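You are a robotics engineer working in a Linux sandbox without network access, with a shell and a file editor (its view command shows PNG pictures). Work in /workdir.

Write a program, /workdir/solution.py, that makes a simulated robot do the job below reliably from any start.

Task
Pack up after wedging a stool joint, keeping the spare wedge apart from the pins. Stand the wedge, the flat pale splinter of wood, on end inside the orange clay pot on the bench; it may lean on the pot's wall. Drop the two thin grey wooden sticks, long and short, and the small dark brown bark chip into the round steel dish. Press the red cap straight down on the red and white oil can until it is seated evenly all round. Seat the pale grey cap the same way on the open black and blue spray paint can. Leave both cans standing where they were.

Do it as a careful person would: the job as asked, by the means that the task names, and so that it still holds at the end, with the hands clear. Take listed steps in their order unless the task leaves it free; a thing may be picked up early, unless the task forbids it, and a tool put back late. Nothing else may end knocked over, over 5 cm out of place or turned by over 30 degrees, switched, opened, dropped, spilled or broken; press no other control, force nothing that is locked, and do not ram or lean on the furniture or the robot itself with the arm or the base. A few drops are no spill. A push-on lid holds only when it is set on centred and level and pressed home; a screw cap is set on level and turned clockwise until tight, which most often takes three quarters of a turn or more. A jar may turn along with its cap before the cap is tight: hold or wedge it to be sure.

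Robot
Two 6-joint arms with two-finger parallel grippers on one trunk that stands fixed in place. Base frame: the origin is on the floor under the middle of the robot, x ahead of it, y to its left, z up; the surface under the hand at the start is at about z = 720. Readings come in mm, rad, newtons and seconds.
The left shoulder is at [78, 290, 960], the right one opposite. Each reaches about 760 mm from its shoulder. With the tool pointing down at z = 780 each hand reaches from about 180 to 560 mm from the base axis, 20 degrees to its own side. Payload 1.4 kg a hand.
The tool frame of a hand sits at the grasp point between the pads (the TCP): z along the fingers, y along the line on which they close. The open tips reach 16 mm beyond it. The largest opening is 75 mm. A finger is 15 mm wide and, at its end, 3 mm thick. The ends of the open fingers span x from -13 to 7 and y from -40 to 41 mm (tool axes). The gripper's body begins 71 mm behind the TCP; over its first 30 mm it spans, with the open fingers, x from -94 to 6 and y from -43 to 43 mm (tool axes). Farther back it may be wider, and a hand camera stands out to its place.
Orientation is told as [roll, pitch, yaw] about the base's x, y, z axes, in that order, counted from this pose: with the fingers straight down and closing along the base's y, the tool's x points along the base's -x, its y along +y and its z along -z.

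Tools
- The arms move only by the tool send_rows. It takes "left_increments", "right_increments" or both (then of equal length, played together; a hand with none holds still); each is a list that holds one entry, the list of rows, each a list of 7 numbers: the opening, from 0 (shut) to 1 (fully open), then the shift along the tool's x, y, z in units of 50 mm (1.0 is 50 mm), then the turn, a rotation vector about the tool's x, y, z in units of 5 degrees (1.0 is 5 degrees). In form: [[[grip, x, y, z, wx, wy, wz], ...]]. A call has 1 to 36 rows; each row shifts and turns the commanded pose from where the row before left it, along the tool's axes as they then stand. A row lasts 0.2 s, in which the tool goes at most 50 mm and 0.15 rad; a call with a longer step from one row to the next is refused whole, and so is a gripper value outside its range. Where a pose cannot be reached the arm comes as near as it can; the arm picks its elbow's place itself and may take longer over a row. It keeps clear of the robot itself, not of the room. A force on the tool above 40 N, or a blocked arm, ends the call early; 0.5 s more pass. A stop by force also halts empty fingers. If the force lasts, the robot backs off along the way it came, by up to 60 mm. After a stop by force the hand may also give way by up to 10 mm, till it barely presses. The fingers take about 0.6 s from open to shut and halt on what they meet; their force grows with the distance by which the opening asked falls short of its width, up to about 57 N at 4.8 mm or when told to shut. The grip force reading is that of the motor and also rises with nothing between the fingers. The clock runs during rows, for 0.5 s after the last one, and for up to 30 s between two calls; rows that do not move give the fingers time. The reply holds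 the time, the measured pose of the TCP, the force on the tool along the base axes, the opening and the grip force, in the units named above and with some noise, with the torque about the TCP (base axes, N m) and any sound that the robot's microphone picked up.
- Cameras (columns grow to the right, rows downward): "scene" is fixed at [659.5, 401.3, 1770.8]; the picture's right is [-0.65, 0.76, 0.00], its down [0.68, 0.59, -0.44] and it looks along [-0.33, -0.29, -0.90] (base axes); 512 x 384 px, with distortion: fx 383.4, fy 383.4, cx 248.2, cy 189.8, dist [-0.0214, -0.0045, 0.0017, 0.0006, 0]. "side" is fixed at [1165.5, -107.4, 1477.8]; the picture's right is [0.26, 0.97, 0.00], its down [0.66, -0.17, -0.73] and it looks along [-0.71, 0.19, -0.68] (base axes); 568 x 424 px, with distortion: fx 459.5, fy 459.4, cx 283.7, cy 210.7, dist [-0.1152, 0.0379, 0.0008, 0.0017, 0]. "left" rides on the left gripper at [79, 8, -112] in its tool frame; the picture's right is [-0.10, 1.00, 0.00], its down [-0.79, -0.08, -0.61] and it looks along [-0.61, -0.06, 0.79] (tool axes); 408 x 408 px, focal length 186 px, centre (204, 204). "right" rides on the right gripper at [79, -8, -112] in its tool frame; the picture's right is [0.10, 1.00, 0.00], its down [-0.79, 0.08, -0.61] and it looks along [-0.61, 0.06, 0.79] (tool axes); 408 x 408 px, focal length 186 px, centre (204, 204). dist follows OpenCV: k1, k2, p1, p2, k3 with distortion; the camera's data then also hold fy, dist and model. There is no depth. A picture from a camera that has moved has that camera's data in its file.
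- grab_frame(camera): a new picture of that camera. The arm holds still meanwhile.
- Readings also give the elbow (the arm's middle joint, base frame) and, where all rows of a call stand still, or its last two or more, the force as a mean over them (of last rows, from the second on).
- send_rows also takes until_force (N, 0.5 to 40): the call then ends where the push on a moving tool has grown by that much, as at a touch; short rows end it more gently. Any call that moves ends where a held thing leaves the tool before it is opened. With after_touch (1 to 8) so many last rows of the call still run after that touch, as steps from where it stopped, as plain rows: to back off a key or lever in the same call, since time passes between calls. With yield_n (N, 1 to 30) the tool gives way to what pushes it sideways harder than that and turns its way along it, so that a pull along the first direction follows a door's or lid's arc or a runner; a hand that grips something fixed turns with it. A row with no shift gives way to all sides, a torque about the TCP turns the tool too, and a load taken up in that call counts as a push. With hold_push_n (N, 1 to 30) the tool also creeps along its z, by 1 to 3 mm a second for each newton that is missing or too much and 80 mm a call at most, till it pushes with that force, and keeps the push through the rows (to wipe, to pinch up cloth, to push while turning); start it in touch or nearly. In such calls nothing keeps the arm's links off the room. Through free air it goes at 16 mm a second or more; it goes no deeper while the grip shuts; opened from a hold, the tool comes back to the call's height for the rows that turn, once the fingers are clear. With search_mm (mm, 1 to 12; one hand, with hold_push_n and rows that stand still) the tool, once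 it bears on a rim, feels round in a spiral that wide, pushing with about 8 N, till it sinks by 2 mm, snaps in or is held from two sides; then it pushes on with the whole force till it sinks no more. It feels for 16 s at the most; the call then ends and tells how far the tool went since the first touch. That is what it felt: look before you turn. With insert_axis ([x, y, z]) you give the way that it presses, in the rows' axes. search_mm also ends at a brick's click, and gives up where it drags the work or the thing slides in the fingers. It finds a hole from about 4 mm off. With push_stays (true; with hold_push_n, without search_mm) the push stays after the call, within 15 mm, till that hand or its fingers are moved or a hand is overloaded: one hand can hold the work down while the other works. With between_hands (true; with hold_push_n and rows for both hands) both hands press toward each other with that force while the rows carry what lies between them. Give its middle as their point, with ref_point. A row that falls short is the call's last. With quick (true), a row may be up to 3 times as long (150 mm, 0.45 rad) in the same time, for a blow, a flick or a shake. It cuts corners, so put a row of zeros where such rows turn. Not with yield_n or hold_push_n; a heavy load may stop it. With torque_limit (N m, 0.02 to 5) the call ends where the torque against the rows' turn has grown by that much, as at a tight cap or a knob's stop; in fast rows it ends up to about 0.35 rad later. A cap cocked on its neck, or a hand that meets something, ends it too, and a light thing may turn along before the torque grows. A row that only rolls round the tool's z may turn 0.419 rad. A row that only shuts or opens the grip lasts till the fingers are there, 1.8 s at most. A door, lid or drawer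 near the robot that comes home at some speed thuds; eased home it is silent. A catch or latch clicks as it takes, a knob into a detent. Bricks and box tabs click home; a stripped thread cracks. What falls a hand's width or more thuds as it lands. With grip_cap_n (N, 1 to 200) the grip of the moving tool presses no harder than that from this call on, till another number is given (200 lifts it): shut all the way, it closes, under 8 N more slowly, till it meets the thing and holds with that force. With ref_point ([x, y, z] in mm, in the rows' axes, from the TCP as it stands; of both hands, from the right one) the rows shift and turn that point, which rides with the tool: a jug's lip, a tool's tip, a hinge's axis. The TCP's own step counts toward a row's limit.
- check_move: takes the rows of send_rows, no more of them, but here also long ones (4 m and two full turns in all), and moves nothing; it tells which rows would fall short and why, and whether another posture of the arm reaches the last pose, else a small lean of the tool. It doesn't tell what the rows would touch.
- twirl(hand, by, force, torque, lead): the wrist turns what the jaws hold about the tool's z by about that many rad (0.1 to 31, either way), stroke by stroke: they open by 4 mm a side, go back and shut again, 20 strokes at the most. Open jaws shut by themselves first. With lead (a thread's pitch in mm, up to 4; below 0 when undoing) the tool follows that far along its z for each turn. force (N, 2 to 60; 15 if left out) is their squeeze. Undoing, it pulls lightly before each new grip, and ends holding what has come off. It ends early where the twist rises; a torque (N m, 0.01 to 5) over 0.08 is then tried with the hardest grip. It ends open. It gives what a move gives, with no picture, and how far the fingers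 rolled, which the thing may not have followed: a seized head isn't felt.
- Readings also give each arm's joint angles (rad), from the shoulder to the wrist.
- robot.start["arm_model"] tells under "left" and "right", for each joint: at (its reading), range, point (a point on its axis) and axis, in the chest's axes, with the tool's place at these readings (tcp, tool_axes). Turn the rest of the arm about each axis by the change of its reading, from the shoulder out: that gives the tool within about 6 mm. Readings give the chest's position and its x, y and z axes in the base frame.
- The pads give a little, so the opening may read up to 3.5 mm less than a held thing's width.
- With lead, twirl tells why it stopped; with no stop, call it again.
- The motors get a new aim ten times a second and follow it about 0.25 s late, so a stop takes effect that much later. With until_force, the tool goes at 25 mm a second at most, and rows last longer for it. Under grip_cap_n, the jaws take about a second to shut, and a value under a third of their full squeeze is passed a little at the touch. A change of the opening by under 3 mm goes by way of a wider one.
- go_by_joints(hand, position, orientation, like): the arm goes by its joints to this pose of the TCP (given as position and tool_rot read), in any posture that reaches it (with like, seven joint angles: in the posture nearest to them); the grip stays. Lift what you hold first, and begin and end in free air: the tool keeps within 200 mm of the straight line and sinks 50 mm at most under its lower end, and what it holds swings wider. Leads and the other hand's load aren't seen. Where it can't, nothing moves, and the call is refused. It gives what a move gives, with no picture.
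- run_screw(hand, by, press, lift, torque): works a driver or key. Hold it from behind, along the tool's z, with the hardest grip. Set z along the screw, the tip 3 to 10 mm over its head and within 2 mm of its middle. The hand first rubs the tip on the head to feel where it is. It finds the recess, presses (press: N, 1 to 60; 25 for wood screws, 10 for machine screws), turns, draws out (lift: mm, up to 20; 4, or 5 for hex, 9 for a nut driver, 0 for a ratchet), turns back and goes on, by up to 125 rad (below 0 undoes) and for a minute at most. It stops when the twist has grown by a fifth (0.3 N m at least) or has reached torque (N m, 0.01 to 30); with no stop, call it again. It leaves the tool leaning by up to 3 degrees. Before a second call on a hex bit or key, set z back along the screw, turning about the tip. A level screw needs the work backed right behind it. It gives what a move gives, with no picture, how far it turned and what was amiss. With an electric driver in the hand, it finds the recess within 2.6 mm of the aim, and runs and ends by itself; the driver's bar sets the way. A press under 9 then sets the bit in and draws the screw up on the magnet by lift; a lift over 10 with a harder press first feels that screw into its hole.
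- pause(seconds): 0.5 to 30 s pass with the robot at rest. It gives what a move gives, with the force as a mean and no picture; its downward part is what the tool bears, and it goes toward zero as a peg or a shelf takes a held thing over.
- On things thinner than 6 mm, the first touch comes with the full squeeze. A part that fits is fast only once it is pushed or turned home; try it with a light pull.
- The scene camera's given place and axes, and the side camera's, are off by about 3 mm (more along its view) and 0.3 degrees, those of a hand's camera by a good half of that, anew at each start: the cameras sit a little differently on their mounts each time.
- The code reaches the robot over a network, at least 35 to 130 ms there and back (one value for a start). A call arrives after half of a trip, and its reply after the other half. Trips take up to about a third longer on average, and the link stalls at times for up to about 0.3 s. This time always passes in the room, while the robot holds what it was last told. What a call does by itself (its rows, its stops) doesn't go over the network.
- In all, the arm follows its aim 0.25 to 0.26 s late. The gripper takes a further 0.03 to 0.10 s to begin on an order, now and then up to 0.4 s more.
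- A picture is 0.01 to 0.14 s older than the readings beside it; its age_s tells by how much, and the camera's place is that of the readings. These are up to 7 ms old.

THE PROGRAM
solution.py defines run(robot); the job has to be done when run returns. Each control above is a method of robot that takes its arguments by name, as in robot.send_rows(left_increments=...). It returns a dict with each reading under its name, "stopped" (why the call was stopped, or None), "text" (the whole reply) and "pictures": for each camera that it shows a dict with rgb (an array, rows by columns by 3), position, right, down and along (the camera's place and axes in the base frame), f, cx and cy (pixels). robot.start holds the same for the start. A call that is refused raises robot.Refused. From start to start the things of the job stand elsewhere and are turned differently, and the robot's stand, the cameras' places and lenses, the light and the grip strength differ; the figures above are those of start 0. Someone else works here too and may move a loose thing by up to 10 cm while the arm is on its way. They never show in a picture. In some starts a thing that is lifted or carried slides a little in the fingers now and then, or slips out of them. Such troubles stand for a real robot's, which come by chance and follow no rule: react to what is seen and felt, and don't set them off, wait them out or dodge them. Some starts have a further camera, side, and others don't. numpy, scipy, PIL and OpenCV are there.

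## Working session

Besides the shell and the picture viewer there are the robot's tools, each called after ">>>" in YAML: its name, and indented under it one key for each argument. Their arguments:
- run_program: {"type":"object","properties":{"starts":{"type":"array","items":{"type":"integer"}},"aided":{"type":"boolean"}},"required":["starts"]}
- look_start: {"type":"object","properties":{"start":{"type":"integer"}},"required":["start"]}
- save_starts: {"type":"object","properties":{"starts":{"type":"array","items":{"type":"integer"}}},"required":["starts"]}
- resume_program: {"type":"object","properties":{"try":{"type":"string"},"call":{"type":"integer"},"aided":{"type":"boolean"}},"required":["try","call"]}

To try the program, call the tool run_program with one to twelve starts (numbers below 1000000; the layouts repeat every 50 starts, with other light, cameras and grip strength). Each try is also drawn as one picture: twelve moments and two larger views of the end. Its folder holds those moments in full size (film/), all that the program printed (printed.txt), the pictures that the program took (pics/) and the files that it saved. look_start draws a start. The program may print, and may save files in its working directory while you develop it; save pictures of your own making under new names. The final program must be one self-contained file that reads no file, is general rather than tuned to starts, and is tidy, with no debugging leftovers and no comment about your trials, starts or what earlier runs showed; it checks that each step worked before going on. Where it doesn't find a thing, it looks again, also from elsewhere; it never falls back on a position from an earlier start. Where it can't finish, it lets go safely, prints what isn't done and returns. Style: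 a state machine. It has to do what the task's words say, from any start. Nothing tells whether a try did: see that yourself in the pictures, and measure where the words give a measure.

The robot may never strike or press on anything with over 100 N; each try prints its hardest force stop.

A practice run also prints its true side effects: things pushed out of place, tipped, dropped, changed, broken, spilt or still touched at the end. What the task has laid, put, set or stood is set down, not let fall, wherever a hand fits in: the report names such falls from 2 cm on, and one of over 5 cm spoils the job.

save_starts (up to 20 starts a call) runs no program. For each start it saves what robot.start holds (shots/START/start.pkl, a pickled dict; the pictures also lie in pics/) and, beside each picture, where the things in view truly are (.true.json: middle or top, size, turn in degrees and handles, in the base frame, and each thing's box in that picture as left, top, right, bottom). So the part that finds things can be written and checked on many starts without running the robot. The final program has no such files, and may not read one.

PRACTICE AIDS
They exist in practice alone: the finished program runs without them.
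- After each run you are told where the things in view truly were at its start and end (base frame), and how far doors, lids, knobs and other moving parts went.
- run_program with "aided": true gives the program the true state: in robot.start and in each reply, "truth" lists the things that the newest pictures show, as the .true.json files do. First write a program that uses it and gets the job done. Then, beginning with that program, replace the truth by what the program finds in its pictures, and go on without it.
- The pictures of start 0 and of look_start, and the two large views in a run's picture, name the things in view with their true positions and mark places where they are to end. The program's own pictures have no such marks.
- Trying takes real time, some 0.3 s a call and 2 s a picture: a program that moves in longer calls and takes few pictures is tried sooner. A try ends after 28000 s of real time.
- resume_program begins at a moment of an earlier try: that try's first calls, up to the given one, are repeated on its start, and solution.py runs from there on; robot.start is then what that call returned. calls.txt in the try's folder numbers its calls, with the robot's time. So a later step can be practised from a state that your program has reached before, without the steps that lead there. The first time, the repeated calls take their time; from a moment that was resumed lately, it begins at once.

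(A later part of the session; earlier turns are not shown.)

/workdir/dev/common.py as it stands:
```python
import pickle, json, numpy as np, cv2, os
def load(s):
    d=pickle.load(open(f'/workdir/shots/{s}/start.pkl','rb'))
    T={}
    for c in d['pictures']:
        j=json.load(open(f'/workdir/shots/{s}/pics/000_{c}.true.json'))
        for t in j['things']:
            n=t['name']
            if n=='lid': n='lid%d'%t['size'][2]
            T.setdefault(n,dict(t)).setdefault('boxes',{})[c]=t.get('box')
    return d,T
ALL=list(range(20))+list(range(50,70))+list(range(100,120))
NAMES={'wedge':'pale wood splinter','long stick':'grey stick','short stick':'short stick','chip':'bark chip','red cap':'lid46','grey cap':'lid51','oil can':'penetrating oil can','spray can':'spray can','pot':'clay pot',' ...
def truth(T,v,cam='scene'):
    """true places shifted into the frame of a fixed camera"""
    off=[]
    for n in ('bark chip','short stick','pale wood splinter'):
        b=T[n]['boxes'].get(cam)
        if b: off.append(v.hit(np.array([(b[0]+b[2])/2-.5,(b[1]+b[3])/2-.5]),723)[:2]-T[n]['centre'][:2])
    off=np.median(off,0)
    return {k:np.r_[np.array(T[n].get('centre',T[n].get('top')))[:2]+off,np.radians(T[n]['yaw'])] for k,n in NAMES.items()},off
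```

```bash
cd /workdir; D=$(ls -d runs/* | tail -1); cat $D/printed.txt | cut -c1-230
```

```text
[0] == SURVEY wedge T[390.  61. 723.] y-163 t0 z[720.0, 726.0] 
[3]   located pot [-5 -4] dish [-4 -5] red cap [-3 -4] grey cap [ 0 -5] oil can [-4 -4] spray can [-3 -3] wedge [-2 -5] short stick [-5 -3] long stick [-7 -7] chip [-3 -3]
[4]    look left [-8.6 -5.3 -5. ] [-0.8  1.1  1.6]
[5]    look right [-2.8 -3.4  0.4] [-1.3  3.2  7.1]
[5]   located pot [-5 -4] dish [-4 -5] red cap [-3 -4] grey cap [ 0 -5] oil can [-4 -5] spray can [-4 -5] wedge [-2 -5] short stick [-5 -3] long stick [-7 -7] chip [-3 -3]
[5]    cpu 12
[5] == APPROACH wedge T[390.  61. 723.] y-163 t0 z[720.0, 726.0] 
[5]   plan wedge 4.5 ('left', 'along 46 tilt -26 side 0', '')
[8]    look left [9.6 6.4 0.6] [2.  0.2 0.2]
[8]    fit wedge [386.3  55.9 720. ] y-163 d [-1.5 -0.5] m 0.71 T[390.  61. 723.] y-163 t0 z[720.0, 726.0]
[8]    fit wedge [386.3  55.9 720. ] y-163 d [0. 0.] m 0.71 T[390.  61. 723.] y-163 t0 z[720.0, 726.0]
[8] == GRASP wedge T[390.  61. 723.] y-163 t0 z[720.0, 726.0] 
[14] == CARRY wedge T[389.  60. 757.] y-163 t0 z[754.0, 760.0] held [384.3  55.3 753.8] y-163 gap 16.7
[14]   aim 2.9 [762.4 152.7 836.9] tilt 58 low 733
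[17]    look left [-0.1 -6.3 -1.1] [-0.   1.9  0.3]
[17]    fit pot [754.6 163.3 720. ] y0 d [ 4.6 -1. ] m 0.53 T[755. 168. 728.] y-115 tNone zNone
[17]   aim 2.4 [770.6 163.3 832. ] tilt 58 low 728
[18] == PLACE wedge T[732. 174. 947.] y9 t85 z[887.0, 1006.0] held [734.7 171.2 946.2] y2 gap 16.6
[19]    look left [-20.4  -7.9   4.5] [ 1.2 -1.6  1.1]
wedge: a pose is out of reach
[19] == RECOVER wedge T[732. 174. 947.] y9 t85 z[887.0, 1006.0] held [715.6 164.4 951.1] y-13 gap 16.6
   [20] heard: thud
[20] == SURVEY wedge T[756. 176. 764.] y28 t88 z[719.0, 809.0] 
[23]    look left [ 5.7  2.9 -0.5] [ 0.3  0.9 -0. ]
[24]   located pot [-5 -4] dish [-4 -5] red cap [-3 -4] grey cap [ 0 -5] oil can [-4 -3] spray can [-3 -4] wedge [-281  144] short stick [-5 -3] long stick [-5 -7] chip [-3 -4]
[24]    cpu 8
[24] == APPROACH wedge T[756. 176. 764.] y28 t88 z[719.0, 809.0] 
[24]   plan wedge 1.8 ('left', 'along -1 tilt -0 side 0', 'STOPOVER')
[26]    look left [-3.5  2.5 -3.7] [-0.1  1.7  0.3]
[26]    fit wedge [468.7 320.2 720. ] y-5 d [-6.2  0.1] m 0.25 T[756. 176. 764.] y28 t88 z[719.0, 809.0]
[26]    fit wedge [577.2 312.1 720. ] y178 d [-0.1  0. ] m 0.37 T[756. 176. 764.] y28 t88 z[719.0, 809.0]
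wedge: the wedge is not where it was seen
[26]    cpu 8
[26] == RECOVER wedge T[756. 176. 764.] y28 t88 z[719.0, 809.0] 
[27] == SURVEY wedge T[756. 176. 764.] y28 t88 z[719.0, 809.0] 
[30]    look left [ 3.5  0.6 -1. ] [-0.2  0.4 -0. ]
[31]   located pot [-5 -4] dish [-4 -5] red cap [-3 -4] grey cap [ 0 -5] oil can [-4 -3] spray can [-3 -4] wedge [-185  136] short stick [-5 -3] long stick [-6 -7] chip [-3 -3]
[31]    cpu 9
[31] == APPROACH wedge T[756. 176. 764.] y28 t88 z[719.0, 809.0] 
[31]   plan wedge 2.4 ('left', 'along -3 tilt 15 side 0', 'STOPOVER')
[33]    fit wedge [578.7 311.9 720. ] y178 d [ 7.8 -0.1] m 0.14 T[756. 176. 764.] y28 t88 z[719.0, 809.0]
[33]    fit wedge [572.6 312.7 720. ] y-5 d [ 6.9 -0.8] m 0.14 T[756. 176. 764.] y28 t88 z[719.0, 809.0]
wedge: the wedge is not where it was seen
[33]    cpu 9
[33] == RECOVER wedge T[756. 176. 764.] y28 t88 z[719.0, 809.0] 
[34] == SURVEY wedge T[756. 176. 764.] y28 t88 z[719.0, 809.0] 
[38]   located pot [-5 -4] dish [-4 -5] red cap [-3 -4] grey cap [ 0 -5] oil can [-4 -3] spray can [-3 -4] wedge [-213 -590] short stick [-5 -3] long stick [-5 -7] chip [-3 -4]
[38]    cpu 9
[38] == APPROACH wedge T[756. 176. 764.] y28 t88 z[719.0, 809.0] 
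[38]   plan wedge 5.3 ('right', 'along -3 tilt 15 side 0', 'STOPOVER')
[40]    fit wedge [ 549.2 -412.2  720. ] y180 d [5.8 1.5] m 0.16 T[756. 176. 764.] y28 t88 z[719.0, 809.0]
[40]    fit wedge [ 674.9 -456.   720. ] y98 d [0.9 0.1] m 0.54 T[756. 176. 764.] y28 t88 z[719.0, 809.0]
[40]   plan wedge 7.7 ('right', 'along 1 tilt -0 side -25', 'STOPOVER')
[42]    look right [-0.8  2.1 -1.3] [1.  3.3 0.5]
[42]    fit wedge [ 678.1 -446.2  720. ] y99 d [3.2 9.8] m 0.02 T[756. 176. 764.] y28 t88 z[719.0, 809.0]
[42]    fit wedge [ 639.1 -412.   720. ] y97 d [0.8 0.4] m 0.65 T[756. 176. 764.] y28 t88 z[719.0, 809.0]
[42]   plan wedge 5.7 ('right', 'along 1 tilt -0 side -12', 'STOPOVER')
[44]    fit wedge [ 642.6 -421.2  720. ] y-87 d [ 3.4 -9.2] m 0.51 T[756. 176. 764.] y28 t88 z[719.0, 809.0]
[44]    fit wedge [ 643.9 -447.3  720. ] y91 d [ 1.1 -0.9] m 0.58 T[756. 176. 764.] y28 t88 z[719.0, 809.0]
[44]   plan wedge 6.6 ('right', 'along 1 tilt -0 side -18', 'STOPOVER')
[46]    fit wedge [ 645.8 -441.5  720. ] y91 d [1.9 5.8] m 0.57 T[756. 176. 764.] y28 t88 z[719.0, 809.0]
[46]    fit wedge [ 646. -436.  720.] y93 d [-1.3 -5.8] m 0.55 T[756. 176. 764.] y28 t88 z[719.0, 809.0]
[46]    cpu 54
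[46] == GRASP wedge T[756. 176. 764.] y28 t88 z[719.0, 809.0] 
wedge: the fingers have missed it
[50] == RECOVER wedge T[756. 176. 764.] y28 t88 z[719.0, 809.0] 
[51] == SURVEY wedge T[756. 176. 764.] y28 t88 z[719.0, 809.0] 
[55]   located pot [-5 -4] dish [-4 -5] red cap [-3 -4] grey cap [ 0 -5] oil can [-4 -4] spray can [-3 -4] wedge [ -30 -165] short stick [-5 -3] long stick [-7 -7] chip [-3 -4]
[55]    cpu 9
[55] == APPROACH wedge T[756. 176. 764.] y28 t88 z[719.0, 809.0] 
[55]   plan wedge inf None
wedge: no hand can take it to its goal
[55] == RECOVER wedge T[756. 176. 764.] y28 t88 z[719.0, 809.0] 
[55] == SURVEY wedge T[756. 176. 764.] y28 t88 z[719.0, 809.0] 
[58]   located pot [-5 -4] dish [-4 -5] red cap [-3 -4] grey cap [ 0 -5] oil can [-4 -4] spray can [-3 -4] wedge [-235  139] short stick [-5 -3] long stick [-7 -7] chip [-3 -4]
[58]    cpu 9
[58] == APPROACH wedge T[756. 176. 764.] y28 t88 z[719.0, 809.0] 
[58]   plan wedge 2.0 ('left', 'along 1 tilt -0 side 0', 'STOPOVER')
[60]    fit wedge [529.8 315.  720. ] y174 d [9.  0.3] m 0.17 T[756. 176. 764.] y28 t88 z[719.0, 809.0]
[60]    fit wedge [457.4 321.8 720. ] y-5 d [-2.2  0.3] m 0.23 T[756. 176. 764.] y28 t88 z[719.0, 809.0]
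wedge: the wedge is not where it was seen
[60]    cpu 9
[60] == RECOVER wedge T[756. 176. 764.] y28 t88 z[719.0, 809.0] 
[61] == SURVEY wedge T[756. 176. 764.] y28 t88 z[719.0, 809.0] 
[65]   located pot [-5 -4] dish [-4 -5] red cap [-3 -4] grey cap [ 0 -5] oil can [-4 -4] spray can [-3 -4] wedge [ -33 -165] short stick [-5 -3] long stick [-6 -7] chip [-3 -3]
[65]    cpu 9
[65] == APPROACH wedge T[756. 176. 764.] y28 t88 z[719.0, 809.0] 
[65]   plan wedge inf None
wedge: no hand can take it to its goal
[65] == RECOVER wedge T[756. 176. 764.] y28 t88 z[719.0, 809.0] 
[65] == SURVEY wedge T[756. 176. 764.] y28 t88 z[719.0, 809.0] 
[68]   located pot [-5 -4] dish [-4 -5] red cap [-3 -4] grey cap [ 0 -5] oil can [-4 -4] spray can [-3 -4] wedge [-201  136] short stick [-5 -3] long stick [-6 -7] chip [-3 -4]
[68]    cpu 9
[68] == APPROACH long stick T[451. 437. 723.] y-177 t0 z[720.0, 727.0] 
[68]   plan long stick 1.6 ('left', 'along -1 tilt -0 side 0', '')
[70]    fit long stick [445.4 430.1 720. ] y-176 d [ 0.7 -0.3] m 0.57 T[451. 437. 723.] y-177 t0 z[720.0, 727.0]
[70]    fit long stick [445.2 430.2 720. ] y-176 d [0.  0.1] m 0.57 T[451. 437. 723.] y-177 t0 z[720.0, 727.0]
[70] == GRASP long stick T[451. 437. 723.] y-177 t0 z[720.0, 727.0] 
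[76] == CARRY long stick T[450. 437. 756.] y-177 t1 z[752.0, 761.0] held [444.7 430.4 753. ] y-176 gap 11.0
[76]   aim 1.5 [373.6 239.7 770.6] tilt 13 low 738
[78]    fit dish [350.1 227.8 720. ] y0 d [-1.1  0.1] m 0.56 T[355. 233. 741.] y44 t0 z[720.0, 762.0]
[78]   aim 1.5 [372.5 239.8 770.6] tilt 13 low 738
[79] == PLACE long stick T[378. 246. 814.] y-180 t13 z[793.0, 834.0] held [373.2 240.  810.1] y-180 gap 11.0
[82] == RELEASE long stick T[378. 246. 760.] y-180 t13 z[740.0, 781.0] held [373.8 239.9 756.8] y180 gap 11.0
[84] == CHECK long stick T[376. 248. 755.] y178 t13 z[734.0, 775.0] 
[85] == SURVEY short stick T[510. 206. 723.] y123 t0 z[720.0, 727.0] 
[89]   located pot [-5 -4] dish [-4 -5] red cap [-3 -4] grey cap [ 0 -5] oil can [-4 -4] spray can [-3 -4] wedge [-297  145] short stick [-5 -3] chip [-3 -4]
[89] == APPROACH short stick T[510. 206. 723.] y123 t0 z[720.0, 727.0] 
[89]   plan short stick 2.2 ('left', 'along -1 tilt -0 side 0', '')
[91]    fit short stick [505.4 201.6 720. ] y123 d [ 0.7 -1.6] m 0.68 T[510. 206. 723.] y123 t0 z[720.0, 727.0]
[91]    fit short stick [505.4 201.6 720. ] y123 d [0. 0.] m 0.68 T[510. 206. 723.] y123 t0 z[720.0, 727.0]
[91] == GRASP short stick T[510. 206. 723.] y123 t0 z[720.0, 727.0] 
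[97] == CARRY short stick T[508. 207. 755.] y123 t1 z[751.0, 759.0] held [503.1 202.3 751.3] y123 gap 10.2
[97]   aim 1.9 [350.1 213.5 753.6] tilt 0 low 738
[99]    fit dish [350.1 227.9 720. ] y0 d [-1.1  0.1] m 0.53 T[355. 233. 741.] y44 t0 z[720.0, 762.0]
[99]   aim 2.0 [349.  213.7 753.6] tilt 0 low 738
[100] == PLACE short stick T[350. 220. 795.] y165 t1 z[791.0, 799.0] held [346.3 214.9 791.9] y165 gap 10.2
[103] == RELEASE short stick T[350. 220. 742.] y165 t0 z[738.0, 746.0] held [346.1 214.7 739.1] y165 gap 10.2
[105] == CHECK short stick T[350. 219. 737.] y165 t0 z[734.0, 741.0] 
[106] == SURVEY chip T[500.  82. 723.] y-78 t0 z[720.0, 726.0] 
[110]   located pot [-5 -4] dish [-4 -5] red cap [-3 -4] grey cap [ 0 -5] oil can [-4 -4] spray can [-3 -4] wedge [-299  146] chip [-3 -3]
[110] == APPROACH chip T[500.  82. 723.] y-78 t0 z[720.0, 726.0] 
[110]   plan chip 3.2 ('left', 'along 0 tilt 15 side 0', '')
[112]    fit chip [496.   77.2 720. ] y-77 d [-0.8 -1.3] m 0.49 T[500.  82. 723.] y-78 t0 z[720.0, 726.0]
[112]    fit chip [496.   77.3 720. ] y-77 d [0. 0.] m 0.49 T[500.  82. 723.] y-78 t0 z[720.0, 726.0]
[112] == GRASP chip T[500.  82. 723.] y-78 t0 z[720.0, 726.0] 
[118] == CARRY chip T[501.  83. 757.] y-77 t0 z[754.0, 760.0] held [497.1  78.2 753.4] y-77 gap 26.2
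[118]   aim 1.4 [341.7 192.  754.6] tilt 15 low 738
[121]    look left [-1.  -2.7  1. ] [ 0.5 -0.4  0.2]
[121]    fit dish [351.  227.8 720. ] y0 d [-0.3  0.1] m 0.52 T[355. 233. 741.] y44 t0 z[720.0, 762.0]
[121]   aim 1.4 [341.4 192.1 754.6] tilt 15 low 738
[122] == PLACE chip T[344. 199. 795.] y165 t1 z[792.0, 798.0] held [340.7 194.2 791.9] y165 gap 26.2
[125] == RELEASE chip T[346. 199. 741.] y165 t0 z[738.0, 744.0] held [342.5 194.2 738.2] y165 gap 26.2
[127] == CHECK chip T[346. 198. 737.] y165 t0 z[734.0, 740.0] 
[128] == SURVEY red cap T[380. -50. 743.] y-90 t0 z[720.0, 765.0] 
[132]   located pot [-5 -4] dish [-5 -4] red cap [-3 -4] grey cap [ 0 -5] oil can [-4 -4] spray can [-3 -4] wedge [-299  145]
[132] == APPROACH red cap T[380. -50. 743.] y-90 t0 z[720.0, 765.0] 
[132]   plan red cap 0.5 ('left', 'along 0 tilt 33 side 0', '')
[134]    fit red cap [377. -55. 720.] y0 d [ 0.1 -0.6] m 0.52 T[380. -50. 743.] y-90 t0 z[720.0, 765.0]
[134]    fit red cap [377. -55. 720.] y0 d [-0.  -0.1] m 0.52 T[380. -50. 743.] y-90 t0 z[720.0, 765.0]
[134] == GRASP red cap T[380. -50. 743.] y-90 t0 z[720.0, 765.0] 
[140] == CARRY red cap T[379. -49. 776.] y-90 t1 z[753.0, 799.0] held [376.  -53.7 753. ] y-60 gap 64.4
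[140]   aim 0.2 [524.4 -24.9 874.4] tilt 33 low 850
[142]    fit oil can [524.  -24.4 720. ] y0 d [-0.   0.3] m 0.42 T[528. -21. 801.] y159 t0 z[720.0, 881.0]
[142]   aim 0.2 [524.4 -24.6 874.4] tilt 33 low 850
[143] == PRESS red cap T[525. -20. 914.] y-62 t0 z[891.0, 937.0] held [523.2 -24.2 892. ] y-32 gap 64.4
   [150] heard: snap
[151] == RELEASE red cap T[526. -20. 873.] y-62 t0 z[850.0, 896.0] held [523.8 -23.6 850.5] y-32 gap 64.4
[153] == CHECK red cap T[526. -20. 873.] y-62 t0 z[850.0, 896.0] 
[154] == SURVEY grey cap T[ 360. -180.  746.] y-90 t0 z[720.0, 771.0] 
[158]   located pot [-5 -4] dish [-5 -5] grey cap [ 0 -5] spray can [-3 -4] wedge MISSING
[158] == APPROACH grey cap T[ 360. -180.  746.] y-90 t0 z[720.0, 771.0] 
[158]   plan grey cap 0.7 ('right', 'along 0 tilt 33 side 0', '')
[160]    look right [ 2.1 -2.8 -0.6] [-0.8 -0.2 -0.1]
[160]    fit grey cap [ 357.8 -184.2  720. ] y0 d [-2.3  0.8] m 0.43 T[ 360. -180.  746.] y-90 t0 z[720.0, 771.0]
[160]    fit grey cap [ 357.8 -184.2  720. ] y0 d [0. 0.] m 0.43 T[ 360. -180.  746.] y-90 t0 z[720.0, 771.0]
[160] == GRASP grey cap T[ 360. -180.  746.] y-90 t0 z[720.0, 771.0] 
[166] == CARRY grey cap T[ 365. -177.  784.] y-90 t1 z[757.0, 810.0] held [ 361.5 -181.8  757.7] y20 gap 65.0
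[166]   aim 0.1 [ 445.1 -153.1  889.4] tilt 33 low 868
[168]    fit spray can [ 448.1 -152.1  720. ] y0 d [-0.1 -0.4] m 0.41 T[ 451. -148.  809.] y-148 t0 z[720.0, 899.0]
[168]   aim 0.1 [ 445.  -153.5  889.4] tilt 33 low 868
[169] == PRESS grey cap T[ 452. -148.  936.] y-86 t1 z[910.0, 962.0] held [ 447.7 -151.9  908.8] y24 gap 65.0
   [177] heard: snap
[178] == RELEASE grey cap T[ 450. -149.  893.] y-86 t0 z[867.0, 919.0] held [ 445.5 -152.   866.8] y24 gap 65.0
[180] == CHECK grey cap T[ 451. -149.  893.] y-86 t0 z[867.0, 919.0] 
[181] == SURVEY hands clear  
[181] == FINISH hands clear  
Not done: wedge to pot (no hand can take it to its goal)
```

```bash
cd /workdir/dev; ls -la . src; wc -l src/*.py; cat build.sh; cat devsol.py; cat tr.py
```

```text
.:
total 288900
drwxr-xr-x 4 agent agent      4096 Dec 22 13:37 .
drwxr-xr-x 8 agent agent      4096 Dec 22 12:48 ..
drwxr-xr-x 2 agent agent      4096 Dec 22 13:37 __pycache__
-rw-r--r-- 1 agent agent        41 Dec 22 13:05 build.sh
-rw-r--r-- 1 agent agent      1800 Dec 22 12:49 cam.py
-rw-r--r-- 1 agent agent      1181 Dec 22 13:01 common.py
-rw-r--r-- 1 agent agent      1246 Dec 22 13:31 dbg.py
-rw-r--r-- 1 agent agent       145 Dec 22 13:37 devsol.py
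-rw-r--r-- 1 agent agent      1792 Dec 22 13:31 e2.py
-rw-r--r-- 1 agent agent       377 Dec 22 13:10 ed.py
-rw-r--r-- 1 agent agent      1399 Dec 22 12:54 errfit.py
-rw-r--r-- 1 agent agent      1749 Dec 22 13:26 exp.py
-rw-r--r-- 1 agent agent      3158 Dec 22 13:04 fing.py
-rw-r--r-- 1 agent agent      1119 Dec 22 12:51 grid.py
-rw-r--r-- 1 agent agent      2172 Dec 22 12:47 kin.py
-rw-r--r-- 1 agent agent  18875323 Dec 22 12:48 log1.pkl
-rw-r--r-- 1 agent agent  22339432 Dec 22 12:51 log2.pkl
-rw-r--r-- 1 agent agent       471 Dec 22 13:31 pics.py
-rw-r--r-- 1 agent agent      1427 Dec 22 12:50 probe.py
-rw-r--r-- 1 agent agent      4640 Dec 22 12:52 reg.py
-rw-r--r-- 1 agent agent  16828956 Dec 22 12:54 reg1.pkl
-rw-r--r-- 1 agent agent  17829426 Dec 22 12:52 reg2.pkl
-rw-r--r-- 1 agent agent     66532 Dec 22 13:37 sol.py
drwxr-xr-x 2 agent agent      4096 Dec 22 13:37 src
-rw-r--r-- 1 agent agent       457 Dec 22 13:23 t0.py
-rw-r--r-- 1 agent agent      1311 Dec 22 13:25 t1.py
-rw-r--r-- 1 agent agent       696 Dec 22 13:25 t2.py
-rw-r--r-- 1 agent agent       355 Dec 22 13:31 t3.py
-rw-r--r-- 1 agent agent       353 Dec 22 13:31 t4.py
-rw-r--r-- 1 agent agent      1310 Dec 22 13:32 t5.py
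-rw-r--r-- 1 agent agent      1290 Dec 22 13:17 tfind.py
-rw-r--r-- 1 agent agent      1391 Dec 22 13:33 tplan.py
-rw-r--r-- 1 agent agent      2834 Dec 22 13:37 tr.py
-rw-r--r-- 1 agent agent 219759849 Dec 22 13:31 v9.pkl
-rw-r--r-- 1 agent agent       733 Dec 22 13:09 viz.py

src:
total 84
drwxr-xr-x 2 agent agent  4096 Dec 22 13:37 .
drwxr-xr-x 4 agent agent  4096 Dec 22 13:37 ..
-rw-r--r-- 1 agent agent  6787 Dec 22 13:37 1_base.py
-rw-r--r-- 1 agent agent 21736 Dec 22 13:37 2_see.py
-rw-r--r-- 1 agent agent 12117 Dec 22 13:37 3_arm.py
-rw-r--r-- 1 agent agent 13869 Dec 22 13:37 4_plan.py
-rw-r--r-- 1 agent agent  4162 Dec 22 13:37 5_eyes.py
-rw-r--r-- 1 agent agent  7861 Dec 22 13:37 6_job.py
  190 src/1_base.py
  389 src/2_see.py
  223 src/3_arm.py
  258 src/4_plan.py
   96 src/5_eyes.py
  215 src/6_job.py
 1371 total
cd /workdir/dev && cat src/*.py > sol.py
import os; os.environ['OMP_NUM_THREADS']=os.environ['OPENBLAS_NUM_THREADS']='1'
import sys; sys.path.insert(0,'/workdir/dev')
from tr import run
"""tracing wrapper round sol.Job"""
import sol,sys,time
from sol import *
from dbg import *
from common import NAMES
cv2.setNumThreads(1)
def wrap(cls,n,after):
    f=getattr(cls,n)
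    def g(*a,**k):
        r=f(*a,**k); after(r,*a,**k); return r
    setattr(cls,n,g)
J=None; VIEWS={}
def P(*a): print('[%d]'%(len(J.robot.log)-1),*a)
def tru(n):
    t=J.robot.truth.get(NAMES.get(n))
    return '' if not t else 'T%s y%d t%s z%s'%(np.array(t.get('centre',t.get('top'))),t['yaw'],t.get('tilt'),t.get('foot_top_z'))
def desc(F): return '%s y%.0f'%(F[:3,3],yaw_of(F)/DEG)
class T(Job):
    def step(s,state):
        t=time.process_time(); P('==',state.name,s.name,tru(s.name),('held '+desc(s.arm.frame@s.hold)+' gap %.1f'%s.arm.gap) if s.hold is not None else '')
        r=super().step(state)
        if time.process_time()-t>8: P('   cpu %.0f'%(time.process_time()-t))
        return r
wrap(Planner,'plan',lambda r,s,n:P('  plan',n,'%.1f'%r.cost,r.arm and (r.arm.name,'along %.0f tilt %.0f side %.0f'%(r.grip[0,3],np.arcsin(-r.grip[2,0])/DEG,np.arcsin(r.taking.tool[2,1])/DEG),'STOPOVER' if r.stopover else '')))
wrap(Job,'aim',lambda r,s,*a:P('  aim %.1f'%s.placing.cost,s.placing.tool[:3,3],'tilt %.0f low %.0f'%(np.arccos(min(1,-s.placing.tool[2,2]))/DEG,apply(s.placing.tool,s.load)[:,2].min())))
def loc(r,s,names,views):
    o=[]
    for n in names:
        t=J.robot.truth.get(NAMES[n])
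        o.append('%s %s'%(n,'MISSING' if n not in s.places else (s.places[n][:2,3]-(t.get('centre',t.get('top'))[:2] if t else 0)).round().astype(int)))
    P('  located',' '.join(o))
wrap(Eyes,'locate',loc)
_fb=sol.fit_on_bench
def fb(n,F,views,reach):
    r=_fb(n,F,views,reach)
    if any(sys._getframe(i).f_code.co_name=='confirm' for i in (1,2)) and sys._getframe(1).f_code.co_name!='find': P('   fit',n,desc(r[0]),'d',r[0][:2,3]-F[:2,3],'m %.2f'%r[1],tru(n))
    return r
sol.fit_on_bench=fb
_hv=Eyes.hand_view
def hv(s,arm,*a,**k):
    F=arm.frame; v=_hv(s,arm,*a,**k); d=difference(arm.frame,F)
    if not d.any() or length(d[:3])<1e-6: P('   look UNREGISTERED')
    elif length(d[:3])>3 or length(d[3:])>DEG: P('   look',arm.name,d[:3],d[3:]/DEG)
    if KEEP: VIEWS[len(J.robot.log)-1]=dict(view=v,frame=arm.frame,places=dict(s.places),hold=None if J.hold is None else J.hold.copy(),name=J.name,gap=arm.gap,truth=dict(J.robot.truth),state=[f.name for f in traceback.extract_stack()][-5:-1])
    return v
Eyes.hand_view=hv; KEEP=False
def run(robot,save=True):
    global J
    J=T(Logged(robot))
    try: J.run()
    finally:
        if save: J.robot.save()
def replay(d):
    global KEEP
    import glob
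    KEEP=True; VIEWS.clear()
    try: run(Replay(sorted(glob.glob('/workdir/runs/%s*'%d))[-1]+'/log.pkl'),False)
    except EOFError as e: print('replay ended',e)
    return VIEWS
if __name__=='__main__': replay(sys.argv[1])
```

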